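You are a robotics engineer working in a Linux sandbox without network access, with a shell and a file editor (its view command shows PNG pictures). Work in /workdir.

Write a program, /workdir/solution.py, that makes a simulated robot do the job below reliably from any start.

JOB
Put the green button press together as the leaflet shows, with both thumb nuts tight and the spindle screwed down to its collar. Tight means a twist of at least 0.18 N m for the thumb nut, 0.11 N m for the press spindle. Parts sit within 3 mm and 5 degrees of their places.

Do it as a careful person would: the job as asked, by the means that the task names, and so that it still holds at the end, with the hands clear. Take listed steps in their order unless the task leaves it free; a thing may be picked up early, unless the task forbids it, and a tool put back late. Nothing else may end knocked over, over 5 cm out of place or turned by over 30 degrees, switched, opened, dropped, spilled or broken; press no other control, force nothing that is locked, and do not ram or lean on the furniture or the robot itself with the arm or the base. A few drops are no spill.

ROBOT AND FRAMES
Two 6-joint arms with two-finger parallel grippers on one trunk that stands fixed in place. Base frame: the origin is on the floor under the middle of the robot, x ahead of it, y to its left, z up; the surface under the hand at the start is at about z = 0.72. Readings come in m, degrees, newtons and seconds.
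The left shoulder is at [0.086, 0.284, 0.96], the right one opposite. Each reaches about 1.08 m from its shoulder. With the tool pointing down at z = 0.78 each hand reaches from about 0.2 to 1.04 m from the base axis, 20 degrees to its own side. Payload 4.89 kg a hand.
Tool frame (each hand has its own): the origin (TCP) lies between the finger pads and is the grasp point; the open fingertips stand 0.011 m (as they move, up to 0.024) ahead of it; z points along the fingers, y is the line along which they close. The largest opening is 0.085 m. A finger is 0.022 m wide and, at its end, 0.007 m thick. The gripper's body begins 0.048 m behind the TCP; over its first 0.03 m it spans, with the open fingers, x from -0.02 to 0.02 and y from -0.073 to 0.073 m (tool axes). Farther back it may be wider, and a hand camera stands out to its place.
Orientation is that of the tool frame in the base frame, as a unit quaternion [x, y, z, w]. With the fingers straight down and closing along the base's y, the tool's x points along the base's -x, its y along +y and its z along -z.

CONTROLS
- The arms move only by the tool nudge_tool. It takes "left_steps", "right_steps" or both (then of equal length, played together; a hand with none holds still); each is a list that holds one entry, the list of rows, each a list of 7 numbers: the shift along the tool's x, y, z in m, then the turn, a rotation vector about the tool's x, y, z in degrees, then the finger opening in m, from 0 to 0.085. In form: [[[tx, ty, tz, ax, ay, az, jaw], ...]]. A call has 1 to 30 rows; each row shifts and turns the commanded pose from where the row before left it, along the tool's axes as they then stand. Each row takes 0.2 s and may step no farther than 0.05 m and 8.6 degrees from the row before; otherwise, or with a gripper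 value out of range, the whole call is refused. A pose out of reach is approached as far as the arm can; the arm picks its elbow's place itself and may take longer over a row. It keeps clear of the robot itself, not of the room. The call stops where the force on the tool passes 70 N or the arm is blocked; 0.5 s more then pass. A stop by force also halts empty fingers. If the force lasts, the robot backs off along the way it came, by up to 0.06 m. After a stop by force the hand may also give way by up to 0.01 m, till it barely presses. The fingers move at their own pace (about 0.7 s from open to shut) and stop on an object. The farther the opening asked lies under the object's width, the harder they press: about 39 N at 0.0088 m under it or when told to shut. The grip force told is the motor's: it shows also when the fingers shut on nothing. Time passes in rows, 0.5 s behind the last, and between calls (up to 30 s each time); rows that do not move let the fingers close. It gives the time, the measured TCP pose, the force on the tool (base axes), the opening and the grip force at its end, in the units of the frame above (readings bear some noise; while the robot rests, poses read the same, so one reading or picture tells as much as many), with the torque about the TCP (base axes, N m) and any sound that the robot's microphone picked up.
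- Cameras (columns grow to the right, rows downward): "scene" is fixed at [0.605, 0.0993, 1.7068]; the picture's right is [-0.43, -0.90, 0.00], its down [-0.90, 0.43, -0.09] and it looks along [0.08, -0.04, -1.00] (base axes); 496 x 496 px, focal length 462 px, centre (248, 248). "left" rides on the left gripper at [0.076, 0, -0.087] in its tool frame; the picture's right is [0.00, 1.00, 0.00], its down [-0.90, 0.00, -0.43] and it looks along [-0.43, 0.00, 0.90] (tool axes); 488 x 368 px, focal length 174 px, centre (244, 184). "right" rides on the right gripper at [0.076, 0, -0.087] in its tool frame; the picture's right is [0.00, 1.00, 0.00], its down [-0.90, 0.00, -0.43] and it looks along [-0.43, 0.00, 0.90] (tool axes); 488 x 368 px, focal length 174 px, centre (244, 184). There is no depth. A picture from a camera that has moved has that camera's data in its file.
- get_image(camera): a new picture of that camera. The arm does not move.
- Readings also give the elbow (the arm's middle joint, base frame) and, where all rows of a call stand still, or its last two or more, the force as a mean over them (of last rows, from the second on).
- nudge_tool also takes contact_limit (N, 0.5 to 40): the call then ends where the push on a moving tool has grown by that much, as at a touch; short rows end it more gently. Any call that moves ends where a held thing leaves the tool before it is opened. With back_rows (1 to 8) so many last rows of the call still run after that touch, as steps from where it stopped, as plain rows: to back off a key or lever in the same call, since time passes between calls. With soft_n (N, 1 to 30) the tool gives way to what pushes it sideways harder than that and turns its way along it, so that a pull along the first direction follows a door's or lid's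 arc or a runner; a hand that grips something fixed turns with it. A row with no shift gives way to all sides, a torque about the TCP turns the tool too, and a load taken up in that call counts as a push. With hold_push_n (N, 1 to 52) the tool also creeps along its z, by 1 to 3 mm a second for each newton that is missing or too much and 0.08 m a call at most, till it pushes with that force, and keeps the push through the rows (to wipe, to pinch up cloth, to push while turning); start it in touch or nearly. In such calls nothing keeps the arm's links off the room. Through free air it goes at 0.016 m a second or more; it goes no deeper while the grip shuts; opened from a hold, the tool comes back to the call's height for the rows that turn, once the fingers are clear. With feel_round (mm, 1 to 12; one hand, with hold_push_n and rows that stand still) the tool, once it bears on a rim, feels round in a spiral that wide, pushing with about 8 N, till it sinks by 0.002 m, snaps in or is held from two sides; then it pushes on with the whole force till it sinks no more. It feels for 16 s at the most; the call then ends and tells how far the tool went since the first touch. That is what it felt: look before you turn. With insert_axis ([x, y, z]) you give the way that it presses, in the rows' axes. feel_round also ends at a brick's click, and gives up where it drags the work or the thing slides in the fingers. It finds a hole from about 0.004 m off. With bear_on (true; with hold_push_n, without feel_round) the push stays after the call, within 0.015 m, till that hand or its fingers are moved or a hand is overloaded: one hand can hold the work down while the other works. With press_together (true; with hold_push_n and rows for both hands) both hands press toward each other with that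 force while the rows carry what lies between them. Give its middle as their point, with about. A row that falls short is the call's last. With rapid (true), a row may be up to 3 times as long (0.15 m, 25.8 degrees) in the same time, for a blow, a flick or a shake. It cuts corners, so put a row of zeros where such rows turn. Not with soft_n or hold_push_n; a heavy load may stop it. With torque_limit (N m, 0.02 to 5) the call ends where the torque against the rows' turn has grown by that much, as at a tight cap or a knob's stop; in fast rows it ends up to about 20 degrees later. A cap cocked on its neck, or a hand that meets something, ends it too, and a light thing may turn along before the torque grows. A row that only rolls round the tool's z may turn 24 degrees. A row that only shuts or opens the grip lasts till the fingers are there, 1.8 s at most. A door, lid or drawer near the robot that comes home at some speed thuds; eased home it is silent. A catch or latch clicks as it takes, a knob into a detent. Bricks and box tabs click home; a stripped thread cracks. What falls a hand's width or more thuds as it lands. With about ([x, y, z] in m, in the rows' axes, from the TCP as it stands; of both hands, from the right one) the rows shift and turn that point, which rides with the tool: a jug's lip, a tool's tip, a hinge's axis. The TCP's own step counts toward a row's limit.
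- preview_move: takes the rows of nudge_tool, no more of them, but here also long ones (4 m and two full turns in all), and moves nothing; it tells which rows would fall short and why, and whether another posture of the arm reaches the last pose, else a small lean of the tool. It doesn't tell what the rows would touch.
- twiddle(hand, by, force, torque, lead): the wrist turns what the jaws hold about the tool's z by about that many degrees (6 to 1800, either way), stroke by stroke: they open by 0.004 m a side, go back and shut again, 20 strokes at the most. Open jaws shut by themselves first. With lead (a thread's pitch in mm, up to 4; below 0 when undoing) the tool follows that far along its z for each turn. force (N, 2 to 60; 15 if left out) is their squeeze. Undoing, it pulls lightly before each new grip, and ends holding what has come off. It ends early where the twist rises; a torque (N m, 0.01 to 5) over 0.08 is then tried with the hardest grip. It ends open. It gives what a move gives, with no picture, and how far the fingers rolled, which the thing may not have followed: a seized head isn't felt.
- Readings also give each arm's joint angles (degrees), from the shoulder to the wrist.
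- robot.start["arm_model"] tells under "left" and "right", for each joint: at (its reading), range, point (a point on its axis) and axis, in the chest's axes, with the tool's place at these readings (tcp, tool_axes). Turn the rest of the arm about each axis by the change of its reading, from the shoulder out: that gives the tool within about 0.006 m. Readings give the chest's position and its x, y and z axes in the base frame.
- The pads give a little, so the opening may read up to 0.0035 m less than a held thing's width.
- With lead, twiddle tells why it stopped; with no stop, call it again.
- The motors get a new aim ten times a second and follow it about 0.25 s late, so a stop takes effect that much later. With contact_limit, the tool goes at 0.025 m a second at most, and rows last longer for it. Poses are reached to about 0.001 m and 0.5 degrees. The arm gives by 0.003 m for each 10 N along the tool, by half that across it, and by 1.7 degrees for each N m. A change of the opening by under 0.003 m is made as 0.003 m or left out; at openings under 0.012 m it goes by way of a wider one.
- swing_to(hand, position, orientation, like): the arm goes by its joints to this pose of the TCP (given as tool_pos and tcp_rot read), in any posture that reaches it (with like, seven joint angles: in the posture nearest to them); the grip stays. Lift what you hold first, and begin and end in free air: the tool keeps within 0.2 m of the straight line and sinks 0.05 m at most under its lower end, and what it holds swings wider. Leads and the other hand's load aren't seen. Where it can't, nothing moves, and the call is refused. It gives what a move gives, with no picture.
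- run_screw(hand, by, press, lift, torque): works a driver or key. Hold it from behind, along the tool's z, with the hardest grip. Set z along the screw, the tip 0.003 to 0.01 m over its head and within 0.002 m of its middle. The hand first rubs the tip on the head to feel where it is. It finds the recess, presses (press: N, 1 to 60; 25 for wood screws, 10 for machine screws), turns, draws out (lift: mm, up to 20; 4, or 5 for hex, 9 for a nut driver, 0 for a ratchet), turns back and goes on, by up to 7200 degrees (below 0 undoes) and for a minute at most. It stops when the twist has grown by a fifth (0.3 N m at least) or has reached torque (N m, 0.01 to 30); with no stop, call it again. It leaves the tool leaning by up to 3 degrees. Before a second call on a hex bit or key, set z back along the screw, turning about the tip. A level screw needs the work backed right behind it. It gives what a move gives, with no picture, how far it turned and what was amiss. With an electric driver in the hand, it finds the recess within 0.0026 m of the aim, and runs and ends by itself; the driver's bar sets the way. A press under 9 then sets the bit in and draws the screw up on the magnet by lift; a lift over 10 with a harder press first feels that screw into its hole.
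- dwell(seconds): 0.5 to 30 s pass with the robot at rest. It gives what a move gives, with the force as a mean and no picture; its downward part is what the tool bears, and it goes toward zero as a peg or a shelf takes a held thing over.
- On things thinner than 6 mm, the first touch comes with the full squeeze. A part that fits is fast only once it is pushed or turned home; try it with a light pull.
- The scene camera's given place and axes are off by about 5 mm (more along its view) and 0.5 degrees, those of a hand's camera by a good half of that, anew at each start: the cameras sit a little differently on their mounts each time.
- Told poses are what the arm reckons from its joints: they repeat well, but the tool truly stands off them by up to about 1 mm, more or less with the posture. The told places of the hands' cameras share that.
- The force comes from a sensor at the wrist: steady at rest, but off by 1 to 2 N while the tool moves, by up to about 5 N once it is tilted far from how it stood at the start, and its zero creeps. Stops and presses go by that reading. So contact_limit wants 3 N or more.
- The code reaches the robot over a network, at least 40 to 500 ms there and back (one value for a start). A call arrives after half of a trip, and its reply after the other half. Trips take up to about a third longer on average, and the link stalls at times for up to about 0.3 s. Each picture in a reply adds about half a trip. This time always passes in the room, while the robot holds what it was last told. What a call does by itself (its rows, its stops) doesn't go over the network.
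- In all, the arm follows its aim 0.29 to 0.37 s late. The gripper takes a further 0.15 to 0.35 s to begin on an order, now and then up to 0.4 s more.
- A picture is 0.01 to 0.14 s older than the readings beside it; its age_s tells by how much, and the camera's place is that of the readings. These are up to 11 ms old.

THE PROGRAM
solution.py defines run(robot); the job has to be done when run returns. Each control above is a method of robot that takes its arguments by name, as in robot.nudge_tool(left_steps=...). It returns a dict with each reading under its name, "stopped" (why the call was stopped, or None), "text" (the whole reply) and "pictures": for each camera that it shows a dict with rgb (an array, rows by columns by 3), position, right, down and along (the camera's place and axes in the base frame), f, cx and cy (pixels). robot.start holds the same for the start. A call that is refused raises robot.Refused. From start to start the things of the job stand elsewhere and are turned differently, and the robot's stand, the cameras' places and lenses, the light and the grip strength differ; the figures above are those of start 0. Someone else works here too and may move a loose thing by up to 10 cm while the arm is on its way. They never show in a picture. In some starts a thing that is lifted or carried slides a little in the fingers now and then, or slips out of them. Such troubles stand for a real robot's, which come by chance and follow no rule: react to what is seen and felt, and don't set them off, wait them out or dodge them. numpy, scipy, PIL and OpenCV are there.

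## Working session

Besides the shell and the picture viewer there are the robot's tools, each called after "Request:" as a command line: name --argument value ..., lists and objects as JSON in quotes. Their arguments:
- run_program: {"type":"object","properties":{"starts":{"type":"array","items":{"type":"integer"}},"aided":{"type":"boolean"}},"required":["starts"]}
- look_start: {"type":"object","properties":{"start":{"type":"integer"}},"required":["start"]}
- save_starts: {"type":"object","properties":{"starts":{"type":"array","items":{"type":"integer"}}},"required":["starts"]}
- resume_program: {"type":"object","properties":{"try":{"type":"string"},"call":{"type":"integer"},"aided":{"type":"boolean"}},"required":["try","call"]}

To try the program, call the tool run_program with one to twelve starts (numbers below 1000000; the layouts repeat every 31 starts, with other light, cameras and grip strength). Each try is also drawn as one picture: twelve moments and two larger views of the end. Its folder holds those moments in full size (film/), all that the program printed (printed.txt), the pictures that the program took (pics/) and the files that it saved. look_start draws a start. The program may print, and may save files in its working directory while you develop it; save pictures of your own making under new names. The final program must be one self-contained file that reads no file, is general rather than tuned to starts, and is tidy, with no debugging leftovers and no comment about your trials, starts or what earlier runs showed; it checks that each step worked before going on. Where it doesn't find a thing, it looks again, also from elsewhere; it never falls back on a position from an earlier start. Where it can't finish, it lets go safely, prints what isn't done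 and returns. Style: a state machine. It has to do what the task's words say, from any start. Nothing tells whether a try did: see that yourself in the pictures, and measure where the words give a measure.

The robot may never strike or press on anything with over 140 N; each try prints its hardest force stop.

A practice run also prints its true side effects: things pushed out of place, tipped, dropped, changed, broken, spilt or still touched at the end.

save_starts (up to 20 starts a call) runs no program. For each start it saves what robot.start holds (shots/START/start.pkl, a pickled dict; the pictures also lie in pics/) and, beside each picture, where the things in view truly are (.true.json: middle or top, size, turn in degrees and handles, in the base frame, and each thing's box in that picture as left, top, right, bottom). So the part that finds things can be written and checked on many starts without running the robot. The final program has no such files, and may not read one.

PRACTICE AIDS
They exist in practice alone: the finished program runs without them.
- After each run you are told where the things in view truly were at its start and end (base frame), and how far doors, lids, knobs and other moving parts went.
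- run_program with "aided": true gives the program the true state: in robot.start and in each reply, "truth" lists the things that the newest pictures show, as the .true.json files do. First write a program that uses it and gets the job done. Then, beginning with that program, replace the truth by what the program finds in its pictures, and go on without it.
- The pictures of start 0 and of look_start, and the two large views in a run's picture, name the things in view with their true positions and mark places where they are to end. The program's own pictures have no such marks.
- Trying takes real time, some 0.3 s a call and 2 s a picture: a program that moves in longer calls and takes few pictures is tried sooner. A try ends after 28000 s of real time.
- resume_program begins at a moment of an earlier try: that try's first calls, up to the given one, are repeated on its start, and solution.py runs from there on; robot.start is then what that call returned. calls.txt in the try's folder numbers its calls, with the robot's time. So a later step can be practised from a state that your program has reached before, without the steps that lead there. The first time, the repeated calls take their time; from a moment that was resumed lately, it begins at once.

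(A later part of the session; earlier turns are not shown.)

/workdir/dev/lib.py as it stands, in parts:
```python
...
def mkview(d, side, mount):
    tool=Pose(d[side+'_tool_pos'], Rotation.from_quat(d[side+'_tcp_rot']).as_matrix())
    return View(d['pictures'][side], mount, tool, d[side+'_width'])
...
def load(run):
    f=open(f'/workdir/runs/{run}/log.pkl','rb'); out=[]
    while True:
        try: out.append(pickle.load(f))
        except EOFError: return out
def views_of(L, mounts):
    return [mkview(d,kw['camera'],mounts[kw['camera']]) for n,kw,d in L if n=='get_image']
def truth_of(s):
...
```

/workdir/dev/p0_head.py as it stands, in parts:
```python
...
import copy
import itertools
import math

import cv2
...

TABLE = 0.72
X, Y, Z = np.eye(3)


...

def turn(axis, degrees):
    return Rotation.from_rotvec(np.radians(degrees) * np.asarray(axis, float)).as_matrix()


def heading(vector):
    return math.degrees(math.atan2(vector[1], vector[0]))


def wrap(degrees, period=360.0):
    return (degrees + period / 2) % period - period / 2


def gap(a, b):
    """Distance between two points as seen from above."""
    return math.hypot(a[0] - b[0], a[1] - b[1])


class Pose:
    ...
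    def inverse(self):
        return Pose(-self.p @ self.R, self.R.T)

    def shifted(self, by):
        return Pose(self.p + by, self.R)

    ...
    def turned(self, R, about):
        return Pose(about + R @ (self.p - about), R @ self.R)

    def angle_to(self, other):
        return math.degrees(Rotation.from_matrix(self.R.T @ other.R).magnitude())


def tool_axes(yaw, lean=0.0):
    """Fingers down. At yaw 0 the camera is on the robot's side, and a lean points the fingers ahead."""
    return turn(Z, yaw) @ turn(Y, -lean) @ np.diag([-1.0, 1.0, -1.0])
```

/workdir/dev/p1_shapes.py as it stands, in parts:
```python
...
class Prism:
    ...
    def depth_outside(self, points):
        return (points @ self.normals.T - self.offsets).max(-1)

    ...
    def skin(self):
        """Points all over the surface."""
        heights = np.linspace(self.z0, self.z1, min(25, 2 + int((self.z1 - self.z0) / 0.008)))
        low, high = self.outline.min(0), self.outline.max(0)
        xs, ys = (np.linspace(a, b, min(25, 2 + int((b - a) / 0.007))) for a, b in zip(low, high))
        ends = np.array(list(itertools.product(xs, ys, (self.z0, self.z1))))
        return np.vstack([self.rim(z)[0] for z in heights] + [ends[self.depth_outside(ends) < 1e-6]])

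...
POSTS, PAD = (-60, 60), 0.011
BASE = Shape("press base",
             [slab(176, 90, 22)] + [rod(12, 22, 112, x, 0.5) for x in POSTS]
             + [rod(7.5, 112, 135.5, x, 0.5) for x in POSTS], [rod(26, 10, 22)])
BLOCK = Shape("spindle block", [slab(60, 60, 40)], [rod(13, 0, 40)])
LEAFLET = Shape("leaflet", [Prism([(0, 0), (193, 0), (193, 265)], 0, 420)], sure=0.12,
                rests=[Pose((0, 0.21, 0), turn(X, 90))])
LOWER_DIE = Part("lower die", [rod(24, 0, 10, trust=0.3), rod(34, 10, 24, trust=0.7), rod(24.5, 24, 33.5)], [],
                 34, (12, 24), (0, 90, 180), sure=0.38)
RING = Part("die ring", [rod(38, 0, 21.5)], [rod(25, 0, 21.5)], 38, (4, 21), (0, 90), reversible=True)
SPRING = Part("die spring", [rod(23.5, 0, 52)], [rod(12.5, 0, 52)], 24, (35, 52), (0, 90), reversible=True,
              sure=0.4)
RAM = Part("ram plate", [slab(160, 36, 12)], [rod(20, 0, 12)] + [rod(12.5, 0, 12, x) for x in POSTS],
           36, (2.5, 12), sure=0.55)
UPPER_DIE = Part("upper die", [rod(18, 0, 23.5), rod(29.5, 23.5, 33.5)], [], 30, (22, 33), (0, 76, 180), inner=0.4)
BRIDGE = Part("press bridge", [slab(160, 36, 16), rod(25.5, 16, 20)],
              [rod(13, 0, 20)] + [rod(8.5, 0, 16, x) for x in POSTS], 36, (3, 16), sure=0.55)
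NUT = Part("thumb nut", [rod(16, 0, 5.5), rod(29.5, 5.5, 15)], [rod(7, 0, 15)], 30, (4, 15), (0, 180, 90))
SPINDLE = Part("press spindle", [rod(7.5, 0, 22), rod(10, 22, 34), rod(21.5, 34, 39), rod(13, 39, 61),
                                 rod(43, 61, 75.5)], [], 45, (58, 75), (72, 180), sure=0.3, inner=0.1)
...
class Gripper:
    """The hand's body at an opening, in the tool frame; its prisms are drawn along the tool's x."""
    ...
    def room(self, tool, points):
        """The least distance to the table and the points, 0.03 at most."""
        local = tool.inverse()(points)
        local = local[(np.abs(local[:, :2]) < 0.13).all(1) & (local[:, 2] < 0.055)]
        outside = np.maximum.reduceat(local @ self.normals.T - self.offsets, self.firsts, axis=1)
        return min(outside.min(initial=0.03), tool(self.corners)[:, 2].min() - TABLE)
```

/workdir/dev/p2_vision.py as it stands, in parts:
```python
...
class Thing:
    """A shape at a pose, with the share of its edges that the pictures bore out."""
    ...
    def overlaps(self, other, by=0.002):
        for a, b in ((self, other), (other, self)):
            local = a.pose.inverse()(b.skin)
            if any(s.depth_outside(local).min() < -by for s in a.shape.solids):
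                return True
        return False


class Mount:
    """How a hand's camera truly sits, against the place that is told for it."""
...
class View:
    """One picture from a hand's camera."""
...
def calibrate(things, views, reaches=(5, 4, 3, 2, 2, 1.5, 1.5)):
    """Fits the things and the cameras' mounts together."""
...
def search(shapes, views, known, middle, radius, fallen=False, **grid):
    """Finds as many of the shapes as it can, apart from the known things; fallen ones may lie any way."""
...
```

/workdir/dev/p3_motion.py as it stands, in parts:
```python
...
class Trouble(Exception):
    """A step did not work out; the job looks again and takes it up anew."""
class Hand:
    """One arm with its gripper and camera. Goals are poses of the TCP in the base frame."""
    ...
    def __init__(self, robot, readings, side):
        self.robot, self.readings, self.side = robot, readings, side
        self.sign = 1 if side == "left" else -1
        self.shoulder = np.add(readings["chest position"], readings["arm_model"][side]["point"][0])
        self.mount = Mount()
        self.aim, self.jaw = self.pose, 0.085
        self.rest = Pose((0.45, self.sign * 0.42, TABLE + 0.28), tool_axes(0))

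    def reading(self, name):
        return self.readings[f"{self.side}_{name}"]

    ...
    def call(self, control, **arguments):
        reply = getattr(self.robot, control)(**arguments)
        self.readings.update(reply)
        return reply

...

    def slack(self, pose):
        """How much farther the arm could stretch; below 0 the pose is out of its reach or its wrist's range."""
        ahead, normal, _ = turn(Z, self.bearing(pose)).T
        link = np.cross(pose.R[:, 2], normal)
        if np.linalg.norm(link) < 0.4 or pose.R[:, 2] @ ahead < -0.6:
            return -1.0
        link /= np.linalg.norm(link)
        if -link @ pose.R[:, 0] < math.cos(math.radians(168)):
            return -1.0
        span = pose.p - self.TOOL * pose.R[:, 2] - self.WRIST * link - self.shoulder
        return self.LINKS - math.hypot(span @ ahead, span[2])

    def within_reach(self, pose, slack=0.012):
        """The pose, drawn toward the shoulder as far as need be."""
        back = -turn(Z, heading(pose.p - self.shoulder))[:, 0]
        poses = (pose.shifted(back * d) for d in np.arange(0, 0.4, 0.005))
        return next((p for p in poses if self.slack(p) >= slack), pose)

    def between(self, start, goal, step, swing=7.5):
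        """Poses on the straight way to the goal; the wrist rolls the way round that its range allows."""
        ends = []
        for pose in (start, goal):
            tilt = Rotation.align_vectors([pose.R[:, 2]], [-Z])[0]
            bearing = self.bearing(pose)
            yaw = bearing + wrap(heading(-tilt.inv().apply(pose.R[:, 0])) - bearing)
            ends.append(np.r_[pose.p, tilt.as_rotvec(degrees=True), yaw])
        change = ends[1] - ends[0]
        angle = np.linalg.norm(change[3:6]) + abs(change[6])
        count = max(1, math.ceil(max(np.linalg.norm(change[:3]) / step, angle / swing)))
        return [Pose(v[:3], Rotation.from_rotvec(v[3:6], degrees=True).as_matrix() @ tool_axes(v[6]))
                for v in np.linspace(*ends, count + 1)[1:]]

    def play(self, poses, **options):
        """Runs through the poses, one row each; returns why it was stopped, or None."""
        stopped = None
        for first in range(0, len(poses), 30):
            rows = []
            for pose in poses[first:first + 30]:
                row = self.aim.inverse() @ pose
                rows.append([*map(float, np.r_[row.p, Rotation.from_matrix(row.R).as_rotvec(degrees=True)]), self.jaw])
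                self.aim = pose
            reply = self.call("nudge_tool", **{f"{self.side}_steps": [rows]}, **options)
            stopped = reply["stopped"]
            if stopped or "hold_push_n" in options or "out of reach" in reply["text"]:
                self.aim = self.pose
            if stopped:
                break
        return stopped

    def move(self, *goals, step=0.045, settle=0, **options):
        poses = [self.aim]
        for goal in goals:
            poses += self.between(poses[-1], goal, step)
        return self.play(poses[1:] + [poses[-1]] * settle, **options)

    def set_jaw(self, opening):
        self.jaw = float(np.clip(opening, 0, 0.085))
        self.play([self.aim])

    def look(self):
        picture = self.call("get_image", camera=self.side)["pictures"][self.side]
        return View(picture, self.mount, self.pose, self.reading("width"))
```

```bash
cd /workdir/dev; sed -i 's/0, 420)\], sure=0.12/0, 420)], sure=0.35/' p1_shapes.py
python3 - <<'EOF'
s=open('p3_motion.py').read()
a=s.index('    def within_reach'); b=s.index('    def between')
s=s[:a]+s[b:]
s=s.replace('''        self.aim, self.jaw = self.pose, 0.085
        self.rest = Pose((0.45, self.sign * 0.42, TABLE + 0.28), tool_axes(0))
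''','''        self.aim, self.jaw, self.load = self.pose, OPEN, None
        self.rest = Pose((0.42, self.sign * 0.45, TABLE + 0.3), tool_axes(0))
''')
a=s.index('    def slack'); b=s.index('    def between')
s=s[:a]+'''    def posture(self, pose):
        """How much farther the arm could stretch at the pose, and how far its wrist is rolled."""
        bearing = math.radians(self.bearing(pose))
        ahead = np.array([math.cos(bearing), math.sin(bearing), 0])
        fingers = pose.R[:, 2]
        link = (fingers @ ahead) * Z - fingers[2] * ahead
        if np.linalg.norm(link) < 0.4 or fingers @ ahead < -0.7:
            return -1.0, 180.0
        link /= np.linalg.norm(link)
        span = pose.p - self.TOOL * fingers - self.WRIST * link - self.shoulder
        roll = math.degrees(math.acos(np.clip(-link @ pose.R[:, 0], -1, 1)))
        return self.LINKS - math.hypot(span @ ahead, span[2]), roll

'''+s[b:]
a=s.index('    def play')
s=s[:a]+'''    def play(self, poses, **options):
        """Runs through the poses, one row each; returns why it was stopped, or None."""
        for first in range(0, len(poses), 30):
            rows, aim = [], self.aim
            for pose in poses[first:first + 30]:
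                row, aim = aim.inverse() @ pose, pose
                rows.append([*map(float, np.r_[row.p, Rotation.from_matrix(row.R).as_rotvec(degrees=True)]), self.jaw])
            stopped = self.call("nudge_tool", **{f"{self.side}_steps": [rows]}, **options)["stopped"]
            if not (stopped or "hold_push_n" in options) and np.linalg.norm(self.pose.p - aim.p) > 0.012:
                stopped = "the arm fell short"
            self.aim = self.pose if stopped or "hold_push_n" in options else aim
            if self.load and not self.grips(self.load.shape):
                part, self.load = self.load.shape, None
                raise Trouble(f"the {part.name} slipped out of the fingers")
            if stopped:
                return stopped
        return None

    def way(self, *goals, step=0.045):
        poses = [self.aim]
        for goal in goals:
            poses += self.between(poses[-1], goal, step)
        return poses[1:]

    def move(self, *goals):
        """Goes through free air."""
        stopped = self.play(self.way(*goals) + [goals[-1]] * 2)
        if stopped:
            raise Trouble(f"the {self.side} arm was stopped: {stopped}")

    def feel_to(self, goal, force):
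        """Goes slowly; tells whether it touched something on the way."""
        return bool(self.play(self.way(goal, step=0.01), contact_limit=force))

    def settle_at(self, goal):
        """Goes to the goal and trims off what the arm's reading says is left."""
        self.move(goal)
        for _ in range(2):
            if gap(self.pose.p, goal.p) < 0.0005 and self.pose.angle_to(goal) < 0.4:
                break
            self.aim = self.pose
            self.move(goal)

    def set_jaw(self, opening):
        self.jaw = float(np.clip(opening, 0, OPEN))
        self.play([self.aim])

    def grips(self, part):
        return -0.008 < self.reading("width") - part.width < 0.004

    def look(self):
        picture = self.call("get_image", camera=self.side)["pictures"][self.side]
        return View(picture, self.mount, self.pose, self.reading("width"))
'''
open('p3_motion.py','w').write(s)
s=open('p0_head.py').read()
s=s.replace("TABLE = 0.72\n","TABLE = 0.72\nOPEN = 0.085\n").replace("import itertools\nimport math\n","import functools\nimport itertools\nimport math\nfrom collections import namedtuple\n")
s=s.replace('''def turn(axis, degrees):
    return Rotation.from_rotvec(np.radians(degrees) * np.asarray(axis, float)).as_matrix()
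''','''def turn(axis, degrees):
    return cv2.Rodrigues(math.radians(degrees) * np.asarray(axis, float))[0]
''')
open('p0_head.py','w').write(s)
s=open('p1_shapes.py').read()
s=s.replace('''        return min(outside.min(initial=0.03), tool(self.corners)[:, 2].min() - TABLE)
''','''        return min(outside.min(initial=0.03), tool(self.corners)[:, 2].min() - TABLE)


@functools.lru_cache(maxsize=None)
def gripper(opening):
    return Gripper(opening)
''')
open('p1_shapes.py','w').write(s)
EOF
cat > p4_plan.py <<'EOF'


# ---------------------------------------------------------------- planning

Place = namedtuple("Place", "pose rise drop")
Reach = namedtuple("Reach", "cost tool part opening rise")
Transfer = namedtuple("Transfer", "cost hand grip pick put")
Stroke = namedtuple("Stroke", "cost hand grip yaw sweep")


def cheapest(options):
    return min((o for o in options if o), key=lambda o: o.cost, default=None)


class Planner:
    """Chooses hands and grips that reach, and that keep clear of the given things.

    A Place is a pose for a part, the upright way (rise) that leads to it, and how far it may drop there.
    A Reach is the tool's pose for a part's pose; a Stroke is a clockwise sweep that starts at yaw.
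    """
    LIFT, PLAY = 0.06, 0.013

    def __init__(self, hands, things):
        self.hands, self.things = hands, things
        self.points = np.vstack([t.skin for t in things] + [np.zeros((1, 3))])
        self.walls = [t for t in things if t.shape is LEAFLET]
        self.ceiling = 0.02 + max([TABLE + BASE.height]
                                  + [t.skin[:, 2].max() for t in things if t.shape is not LEAFLET])

    def strain(self, hand, reach):
        """What it costs the arm to work there; endless where it can't."""
        tilt = math.degrees(math.acos(min(1, -reach.tool.R[2, 2])))
        if tilt > 80 or any(gap(reach.tool.p, h.rest.p) < 0.3 for h in self.hands if h is not hand):
            return math.inf
        slack, roll = hand.posture(reach.tool.shifted(reach.rise * Z))
        slack = min(slack, hand.posture(reach.tool)[0])
        if slack < 0.006 or roll > 163:
            return math.inf
        return tilt / 60 + (tilt / 60) ** 2 + 20 * max(0, 0.025 - slack) - 0.5 * slack + 0.2 + 0.4 * (roll / 180) ** 2

    def crowding(self, reach, near):
        """What it costs to come close to other things on the way down; endless where it would touch."""
        body = gripper(round(reach.opening, 3))
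        room = math.inf
        for share in (0, 0.3, 0.65, 1):
            room = min(room, body.room(reach.tool.shifted(share * reach.rise * Z), near))
            if room < 0.001:
                return math.inf
        return 120 * max(0, 0.007 - room)

    def near(self, point):
        return self.points[np.linalg.norm(self.points[:, :2] - point[:2], axis=1) < 0.33]

    def best(self, hand, reaches, bound=math.inf):
        best, near = None, self.near(reaches[0].part.p)
        for reach in sorted((r._replace(cost=r.cost + self.strain(hand, r)) for r in reaches), key=lambda r: r.cost):
            if reach.cost >= bound:
                break
            cost = reach.cost + self.crowding(reach, near)
            if cost < bound:
                best, bound = reach._replace(cost=cost), cost
        return best

    def pick(self, hand, grip, thing, bound=math.inf):
        """A plate may be taken askew, if it has room to swing square as the jaws close."""
        part, reaches = thing.shape, []
        for spin, skew in itertools.product(part.spins, [0] if part.round else [0, 15, -15, 30, -30]):
            pose = thing.pose @ spin
            pose = pose.turned(turn(Z, skew), (pose @ grip).p)
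            slant = math.radians(abs(skew))
            opening = part.width / math.cos(slant) + 2 * PAD * math.tan(slant) + self.PLAY
            reaches.append(Reach(abs(skew) / 15, pose @ grip, pose, opening, self.LIFT))
        best = self.best(hand, reaches, bound)
        if best and best.opening > part.width + self.PLAY + 1e-6:
            if any(Thing(part, best.part).overlaps(t, -0.003) for t in self.things):
                return self.best(hand, reaches[::5], bound)
        return best

    def put(self, hand, grip, part, place, bound=math.inf):
        reaches = []
        for spin, drop in itertools.product(part.spins, np.linspace(0, place.drop, 4 if place.drop else 1)):
            pose = (place.pose @ spin).shifted(drop * Z)
            reaches.append(Reach(20 * drop, pose @ grip, pose, part.width + self.PLAY, place.rise - drop))
        return self.best(hand, reaches, bound)

    def transfer(self, thing, place):
        """The best way to bring the thing to the place in one grip."""
        best, bound = None, math.inf
        for (cost, grip), hand in itertools.product(thing.shape.grips(), self.hands):
            put = self.put(hand, grip, thing.shape, place, bound - cost)
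            pick = put and self.pick(hand, grip, thing, bound - cost - put.cost)
            if pick:
                bound = cost + pick.cost + put.cost
                best = Transfer(bound, hand, grip, pick, put)
        return best

    def stroke(self, thing):
        """The best way to turn a nut or knob: the hand leans only where it could not reach otherwise."""
        part, strokes = thing.shape, []
        near = self.near(thing.pose.p)
        for lean in (0, 8, 16, 24, 32, 40):
            for hand, grip in itertools.product(self.hands, (part.grip(lean), part.grip(-lean))):
                costs = []
                for yaw in range(0, -360, -15):
                    pose = Pose(thing.pose.p, turn(Z, yaw))
                    reach = Reach(0, pose @ grip, pose, part.width + self.PLAY, 0.02)
                    cost = self.strain(hand, reach)
                    costs.append(cost + self.crowding(reach, near) if cost < math.inf else cost)
                strokes += [Stroke(max((costs * 2)[k:k + 1 + sweep // 15]) + 120 / sweep, hand, grip, -15 * k, sweep)
                            for k in range(24) for sweep in (60, 120, 180)]
        best = cheapest(strokes)
        return best if best.cost < math.inf else None

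    def free_place(self, part, rest, wish):
        """A place on the bare table near the wished pose."""
        for radius in np.arange(0, 0.13, 0.02):
            for angle in range(0, 360, 30):
                pose = wish.shifted(radius * turn(Z, angle)[:, 0]) @ rest
                if not any(Thing(part, pose).overlaps(t, -0.035) for t in self.things):
                    return Place(pose, self.LIFT, 0)
        return None

    def aloft(self, hand, tool):
        """The pose raised over all that stands on the table, and drawn back into reach and off the leaflets."""
        body = np.vstack([gripper(0.03).corners, gripper(OPEN).corners] + ([hand.load.skin] if hand.load else []))
        tool = tool.shifted(max(0, self.ceiling - tool(body)[:, 2].min()) * Z)
        back = -turn(Z, heading(tool.p - hand.shoulder))[:, 0]
        for pose in (tool.shifted(back * d) for d in np.arange(0, 0.3, 0.004)):
            if hand.posture(pose)[0] > 0.005 and all(
                    w.shape.solids[0].depth_outside(w.pose.inverse()(pose(body))).min() > 0.02 for w in self.walls):
                return pose
        return tool

    def route(self, hand, goal):
        """Waypoints from where the hand is, up and across to above the goal."""
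        start = self.aloft(hand, hand.aim)
        return [start] + [self.aloft(hand, p) for p in hand.between(start, self.aloft(hand, goal), 0.04, 7)]
EOF
cat > /workdir/tmp/a8.py <<'EOF'
exec(open('/workdir/dev/lib.py').read())
ST=[(LOWER_DIE,0,12,22,0),(RING,0,36,46,0),(SPRING,-60,22,135.5,12),(SPRING,60,22,135.5,12),(RAM,0,74,135.5,30),(UPPER_DIE,0,62,86,6),(BRIDGE,0,112,135.5,0),(NUT,-60,134.5,135.5,0),(NUT,60,134.5,135.5,0),(SPINDLE,0,110,132,0)]
SH={s.name:s for s in (BASE,BLOCK,LOWER_DIE,RING,SPRING,RAM,UPPER_DIE,BRIDGE,NUT,SPINDLE)}
rd=pickle.load(open('/workdir/shots/0/start.pkl','rb'))
H=[Hand(None,rd,s) for s in ('left','right')]
rng=np.random.default_rng(0)
for s in map(int,sys.argv[1:]):
    T=truth_of(s); things=[]
    for t in T:
        if t['name'] in SH:
            sh=SH[t['name']]; yaw=rng.uniform(0,360) if sh is SPINDLE else t['yaw']
            things.append(Thing(sh,Pose((*t['centre'][:2],TABLE),turn(Z,yaw))@sh.rests[0]))
    if not any(t.shape is BASE for t in things):
        things.append(Thing(BASE,Pose({9:(.835,-.075,.72),20:(.785,.025,.72),21:(.835,.025,.72),28:(.935,.025,.72)}.get(s,(.8,0,.72)),turn(Z,90))))
    b=[t for t in things if t.shape is BASE][0]
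    F=Pose(b.pose.p,turn(Z,wrap(heading(b.pose.R[:,1]),180)))
    things.append(Thing(LEAFLET,F@Pose((0.16 if s==28 else 0.195,0.02,0))@LEAFLET.rests[0]))
    done=[]; out=f'{s:2d} '; t0=time.time()
    for part,x,home,entry,drop in ST:
        place=Place(b.pose@Pose((x/1000,0,home/1000)),(entry-home)/1000+0.008,drop/1000)
        c=[t for t in things if t.shape is part and t not in done]
        if not c: out+=' [none]'; th=Thing(part,place.pose); things.append(th); done.append(th); continue
        th=c[0]; P=Planner(H,[t for t in things if t is not th])
        tr=P.transfer(th,place)
        if not tr:
            fp=P.free_place(part,part.rests[0],F@Pose((-0.18,0,0),turn(Z,90)))
            tr=P.transfer(th,fp); out+=' VIA' if tr else ' FAIL'
            if tr: th.pose=fp.pose; tr=P.transfer(th,place)
        tl=lambda r:round(math.degrees(math.acos(min(1,-r.tool.R[2,2]))))
        out+=f" {tr.hand.side[0]}{tl(tr.pick)}/{tl(tr.put)}:{tr.cost:.1f}"+('s' if tr.pick.opening>part.width+0.014 else '') if tr else ' FAIL2'
        th.pose=place.pose; done.append(th)
        if part in (NUT,SPINDLE):
            st=P.stroke(th); out+=f"({st.hand.side[0]}{round(math.degrees(math.acos(min(1,-st.grip.R[2,2]))))},{st.sweep})" if st else '(FAIL)'
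    print(out,round(time.time()-t0),flush=True)
EOF
(timeout 570 python3 /workdir/tmp/a8.py $(seq 0 2 30) > /workdir/tmp/o1 2>&1 & timeout 570 python3 /workdir/tmp/a8.py $(seq 1 2 30) > /workdir/tmp/o2 2>&1; wait); sort -n /workdir/tmp/o1 /workdir/tmp/o2
```

```text
 0  r0/0:0.7 l0/0:0.3 l0/0:0.6 l0/0:0.6 l0/0:0.7 l0/0:0.5 l0/0:0.7 r8/8:0.9(l0,180) r0/0:0.4(l0,180) l28/72:4.4(l0,180) 5
 1  r0/0:0.6 r0/0:0.4 l0/0:0.5 r0/0:0.6 l0/0:0.5 r0/0:0.6 l0/0:0.6 r0/0:0.4(l0,180) r0/0:0.4(r0,180) l26/50:2.8(l0,180) 6
 2  r0/0:0.6 r0/0:0.3 r0/0:0.7 r0/0:0.6 r0/0:0.7 r0/0:0.4 l0/0:0.7 r0/0:0.4(r0,180) r0/0:0.5(r0,180) r40/32:2.2(r0,180) 6
 3  l0/0:0.6 r40/40:3.6 l16/16:1.4 r8/8:0.9 r0/0:0.7 r0/0:0.8 l0/0:1.0 l0/0:0.5(l0,180) r0/0:0.4(r0,180) r40/32:2.4(r0,180) 7
 4  r0/0:0.7 l0/0:0.4 l0/0:0.6 l0/0:0.7 l0/0:0.7 l0/0:0.6 l0/0:0.5 r0/0:0.6(l0,180) r0/0:0.5(r0,180) r40/32:2.3(l0,180) 6
 5  r0/0:0.7 r0/0:0.4 l0/0:0.7 r0/0:0.6 l0/0:0.6 r0/0:0.5 l0/0:0.6 r0/0:0.4(l0,180) r0/0:0.3(r0,180) r40/32:2.4(r0,180) 6
 6  r0/0:0.6 l0/0:0.4 l0/0:0.6 l0/0:0.8 l0/0:0.7 r8/8:1.0 l0/0:0.7 r0/0:0.4(l0,180) r0/0:0.4(r0,180) l0/72:3.8(r0,180) 7
 7  l0/0:0.6 r0/0:0.7 l0/0:0.5 l0/0:0.7 l0/0:0.6 l0/0:0.5 l0/0:0.7 l0/0:0.5(l0,180) l0/0:0.5(l0,180) r40/32:2.4(l0,180) 5
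 8  r40/40:3.3 r0/0:0.5 l0/0:0.6 l0/0:0.7 l0/0:0.6 l0/0:0.5 l0/0:0.5 r0/0:0.4(l0,180) r0/0:0.5(r0,180) r40/32:2.4(l0,180) 6
 9  r0/0:0.6 r0/0:0.4 r0/0:0.8 r0/0:0.7 r8/8:1.4 r16/16:1.4 l24/24:3.6s r0/0:0.5(r0,180) r0/0:0.5(r0,180) r32/40:2.5(r0,180) 6
10  r40/40:3.1 l0/0:0.4 l0/0:0.6 l0/0:0.6 l0/0:0.7 l0/0:0.6 l0/0:0.6 l0/0:0.4(l0,180) r0/0:0.6(l0,180) r40/32:2.6(l0,180) 5
11  r0/0:0.6 r0/0:0.4 l0/0:0.7 r0/0:0.6 l0/0:0.9 r0/0:0.6 r0/0:0.8 r8/8:0.8(l0,180) r0/0:0.5(r0,180) FAIL FAIL2(r0,180) 6
12  r0/0:0.6 r0/0:0.4 r0/0:0.7 r8/8:0.9 l8/8:1.6 r0/0:0.6 r0/0:0.7 r0/0:0.4(r0,180) r8/8:1.3(r0,180) r0/72:3.4(r0,180) 5
13  l0/0:0.7 r8/8:1.2 r8/8:0.9 l16/16:1.2 l0/0:0.7 r16/16:1.5 l0/0:0.5 r24/24:2.0(l0,180) r8/8:1.2(l24,120) r18/60:3.0(l0,180) 5
14  l40/40:3.3 r0/0:0.6 l0/0:0.6 l0/0:0.7 l0/0:0.7 r0/0:0.5 l0/0:0.6 r0/0:0.4(l0,180) r0/0:0.7(r0,180) r14/72:3.7(r0,180) 7
15  r0/0:0.6 r0/0:0.2 r0/0:0.6 r0/0:0.5 l0/0:0.6 r0/0:0.9 l0/0:0.5 r0/0:0.3(r0,180) r24/24:2.1(r0,180) r34/40:2.5(r0,180) 6
16  r0/0:0.7 r0/0:0.4 l0/0:0.6 l0/0:0.9 l0/0:0.6 r0/0:0.5 l0/0:0.6 r0/0:0.5(l0,180) r8/8:0.8(r0,180) VIA r40/32:2.3(r0,180) 6
17  r0/0:0.7 r0/0:0.4 r0/0:0.6 r0/0:0.6 l0/0:0.7 r0/0:0.5 l0/0:0.9 l0/0:0.5(l0,180) l0/0:0.8(r0,180) VIA r40/32:2.3(r0,180) 6
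18  r0/0:0.7 r0/0:0.4 l0/0:0.6 r0/0:0.7 l0/0:0.6 l0/0:0.6 l0/0:0.7 r8/8:0.9(l0,180) l8/8:0.9(r0,180) r40/32:2.3(r0,180) 6
19  r0/0:0.6 r0/0:0.4 l0/0:0.6 l0/0:0.6 l0/0:0.5 r0/0:0.4 l0/0:0.7 r0/0:0.5(l0,180) r0/0:0.4(r0,180) r40/32:2.3(r0,180) 6
20  r40/40:3.2 r0/0:0.4 l0/0:0.6 l0/0:0.5 l0/0:0.7 r0/0:0.6 l0/0:0.7 r24/24:1.8(r0,180) r0/0:0.5(l0,180) l34/40:2.7(l0,180) 6
21  r0/0:0.7 r0/0:0.4 l8/8:0.9 l0/0:0.6 l0/0:0.7 r0/0:0.8 l0/0:0.7 r0/0:0.5(r0,180) l16/16:1.4(l0,180) r40/32:2.4(l0,180) 5
22  r0/0:0.7 l0/0:0.3 l0/0:0.6 l0/0:0.8 l0/0:0.7 r0/0:0.5 l0/0:0.7 l0/0:0.4(l0,180) r0/0:0.5(l0,180) l12/60:3.1(l0,180) 6
23  l0/0:0.7 r40/40:3.6 l0/0:0.6 l0/0:0.6 l24/24:4.4s l0/0:0.5 l0/0:0.8 l0/0:0.4(l0,180) l0/0:0.5(l0,180) l40/32:2.5(l0,180) 5
24  l40/40:3.2 r0/0:0.5 l0/0:0.7 l0/0:0.8 l0/0:0.7 r0/0:0.6 l0/0:0.6 l0/0:0.6(l0,180) r0/0:0.4(r0,180) r34/40:2.6(l0,180) 7
25  l0/0:0.5 l0/0:0.4 l0/0:0.6 l0/0:0.6 l0/0:0.7 r0/0:0.6 l0/0:0.7 l0/0:0.3(l0,180) r0/0:0.4(l0,180) l32/40:2.5(l0,180) 6
26  r0/0:0.7 r0/0:0.8 l0/0:0.5 r0/0:0.7 l0/0:0.6 r40/40:3.4 l0/0:0.6 r16/16:1.5(l0,180) r0/0:0.5(r0,180) r40/32:2.4(l0,180) 8
27  r0/0:0.6 r0/0:0.6 l0/0:0.6 r0/0:0.7 l0/0:0.6 l0/0:0.5 l0/0:0.7 r0/0:0.4(l0,180) r0/0:0.6(r0,180) r40/32:2.3(r0,180) 6
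28  r40/40:3.2 FAIL FAIL2 r16/16:1.4 l16/16:1.3 l32/32:4.6 r24/24:1.9 l40/40:4.1 r16/16:1.2(r40,120) l16/16:1.3(l24,120) r40/32:2.5(l40,120) 5
29  r0/0:0.6 r0/0:0.4 l0/0:0.7 r0/0:0.7 l16/16:1.9 r0/0:0.6 l0/0:0.7 r0/0:0.4(l0,180) r0/0:0.4(r0,180) r40/32:2.4(r0,180) 6
30  r0/0:0.6 l0/0:0.3 r0/0:0.6 l0/0:0.6 l0/0:0.5 r0/0:0.6 r0/0:0.6 r24/24:2.1(l0,180) r0/0:0.5(l0,180) r40/32:2.5(l0,180) 5
```

```bash
cd /workdir/dev; cat > /workdir/tmp/a9.py <<'EOF'
exec(open('/workdir/dev/lib.py').read())
rd=pickle.load(open('/workdir/shots/0/start.pkl','rb'))
H=[Hand(None,rd,s) for s in ('left','right')]
print(H[0].shoulder)
for t in truth_of(11):
    if t['name'] in ('press spindle','press base','spindle block'): print(t)
L=load('011_start28')
M={'left':Mount(),'right':Mount()}
V=([mkview(L[0][2],h,M[h]) for h in M]+views_of(L,M))[:12]
b,=search([BASE],V[:4],[],(0.78,0),0.25,blur=1.5)
calibrate([b],V[4:12])
lf=search([LEAFLET]*2,V[2:],[b],b.pose.p,0.7,cell=0.005)
found=search([BLOCK,LOWER_DIE,RING,SPRING,SPRING,RAM,UPPER_DIE,BRIDGE,NUT,NUT,SPINDLE],V[2:],[b]+lf,b.pose.p,0.4)
for t in lf+found: print(t.shape.name,np.round(t.middle*1000),round(t.match,2))
ring=[t for t in found if t.shape is RING][0]
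P=Planner(H,[b]+lf+[t for t in found if t is not ring])
for h in H:
  for lean in (32,40,50,60,72,-40,-50,-60,-72):
    g=RING.grip(lean); o=[]
    for a in range(-90,91,15):
        pose=ring.pose@Pose(R=turn(Z,a+(180 if lean<0 else 0))); tool=pose@g
        sl=h.posture(tool.shifted(0.06*Z)); rm=gripper(0.051).room(tool,P.points)
        if sl[0]>-0.01: o.append(f'{a}:{sl[0]*1000:.0f}/{sl[1]:.0f}/{rm*1000:.0f}')
    print(h.side,lean,' '.join(o))
EOF
python3 /workdir/tmp/a9.py
```

```text
[0.06 0.42 0.96]
{'name': 'press spindle', 'centre': [0.944, -0.023, 0.736], 'size': [0.047, 0.047, 0.076], 'yaw': -117.0, 'tilt': 72, 'foot_top_z': [0.702, 0.77], 'box': [333, 222, 367, 247]}
{'name': 'spindle block', 'centre': [0.925, -0.155, 0.74], 'size': [0.06, 0.06, 0.04], 'yaw': -90.0, 'tilt': 0, 'foot_top_z': [0.72, 0.76], 'box': [283, 212, 302, 241]}
{'name': 'press base', 'centre': [0.835, -0.025, 0.788], 'size': [0.176, 0.09, 0.136], 'yaw': -90.0, 'tilt': 0, 'foot_top_z': [0.72, 0.855], 'box': [315, 174, 437, 230]}
leaflet [1099.   84.  720.] 0.66
spindle block [1025. -104.  740.] 0.83
die ring [1032.   -9.  731.] 0.81
ram plate [824.  30. 726.] 0.81
press bridge [845. 267. 730.] 0.77
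upper die [ 924. -152.  737.] 0.76
thumb nut [ 866. -102.  728.] 0.72
thumb nut [ 821. -164.  727.] 0.71
die spring [737.  88. 746.] 0.65
die spring [749.  33. 746.] 0.65
lower die [ 790. -247.  737.] 0.51
press spindle [688. -96. 736.] 0.49
left 32 
left 40 -45:-3/26/-16 -30:4/12/-11 -15:2/2/1
left 50 -60:-7/39/-11 -45:13/23/-40 -30:22/10/-14 -15:19/2/-11 0:4/14/-22
left 60 -60:-4/33/-20 -45:17/19/-39 -30:28/8/-20 -15:24/1/-20 0:7/11/-22
left 72 -45:6/13/-47 -30:19/5/-47 -15:16/1/-47 0:-4/7/-47
left -40 -45:-3/154/-15 -30:4/168/-11 -15:2/178/1
left -50 -60:-7/141/-10 -45:13/157/-40 -30:22/170/-14 -15:19/178/-8 0:4/166/-22
left -60 -60:-4/147/-10 -45:17/161/-39 -30:28/172/-14 -15:24/179/-16 0:7/169/-22
left -72 -45:6/167/-40 -30:19/175/-14 -15:16/179/-19 0:-4/173/-18
right 32 30:-9/14/-18
right 40 0:-2/15/-22 15:10/1/-40 30:12/13/-20 45:3/27/-4
right 50 0:12/13/-22 15:27/1/-39 30:29/11/-20 45:19/24/-9 60:-1/40/-7
right 60 0:16/10/-22 15:32/1/-32 30:35/9/-20 45:24/20/-20 60:2/35/-20
right 72 0:5/7/-47 15:24/0/-47 30:26/6/-47 45:12/13/-47
right -40 0:-2/165/-22 15:10/179/-40 30:12/167/-20 45:3/153/-4
right -50 0:12/167/-22 15:27/179/-39 30:29/169/-20 45:19/156/-9 60:-1/140/-7
right -60 0:16/170/-22 15:32/179/-32 30:35/171/-20 45:24/160/-16 60:2/145/-15
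right -72 0:5/173/-18 15:24/180/-21 30:26/174/-19 45:12/167/-20
```

```bash
cd /workdir/dev; cat > /workdir/tmp/a10.py <<'EOF'
exec(open('/workdir/tmp/a9.py').read().split('for t in lf+found')[0].replace("print(","(").replace("if t['name'] in ('press spindle','press base','spindle block'): (t)","pass"))
print([np.round(r) for r in rd['arm_model']['left']['range']])
ring=[t for t in found if t.shape is RING][0]
ld=Thing(LOWER_DIE,b.pose@Pose((0,0,0.012)))
P=Planner(H,[b,ld]+lf+[t for t in found if t is not ring and t.shape is not LOWER_DIE])
res=[]
for h in H:
  for lean in [s*l for s in (1,-1) for l in range(36,66,3)]:
   for low in (0.004,0.010):
    g=RING.grip(lean,low=low)
    for a in range(-90,91,4):
        pose=Pose(ring.pose.p,turn(Z,a+(180 if lean<0 else 0))); tool=pose@g
        sl=h.posture(tool)
        if sl[0]>-0.005:
            rm=gripper(0.048).room(tool,P.points); res.append((round(min(sl[0],rm)*1000,1),h.side,lean,low,a,round(sl[0]*1000),round(sl[1]),round(rm*1000)))
for r in sorted(res)[::-1][:8]: print(r)
print()
for r in [r for r in sorted(res)[::-1] if r[6]<168][:8]: print(r)
EOF
python3 /workdir/tmp/a10.py
```

```text
[array([-170.,  170.]), array([-95., 112.]), array([0., 0.]), array([  2., 164.]), array([-66., 273.]), array([-170.,  170.]), array([-175.,  175.])]
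(np.float64(-0.5), 'right', 39, 0.01, 42, 0, 25, -1)
(np.float64(-0.5), 'right', -39, 0.01, 42, 0, 155, -1)
(np.float64(-1.6), 'left', -42, 0.004, -14, 1, 177, -2)
(np.float64(-2.0), 'right', 42, 0.01, 42, 6, 24, -2)
(np.float64(-2.0), 'right', -42, 0.01, 42, 6, 156, -2)
(-2.4, 'left', 39, 0.01, -18, -2, 1, 0)
(-2.4, 'left', -39, 0.01, -18, -2, 179, 0)
(np.float64(-2.5), 'right', 39, 0.004, 42, 0, 25, -2)

(np.float64(-0.5), 'right', 39, 0.01, 42, 0, 25, -1)
(np.float64(-0.5), 'right', -39, 0.01, 42, 0, 155, -1)
(np.float64(-2.0), 'right', 42, 0.01, 42, 6, 24, -2)
(np.float64(-2.0), 'right', -42, 0.01, 42, 6, 156, -2)
(-2.4, 'left', 39, 0.01, -18, -2, 1, 0)
(np.float64(-2.5), 'right', 39, 0.004, 42, 0, 25, -2)
(np.float64(-2.5), 'right', -39, 0.004, 42, 0, 155, -2)
(np.float64(-2.5), 'left', 42, 0.01, -14, 1, 3, -3)
```

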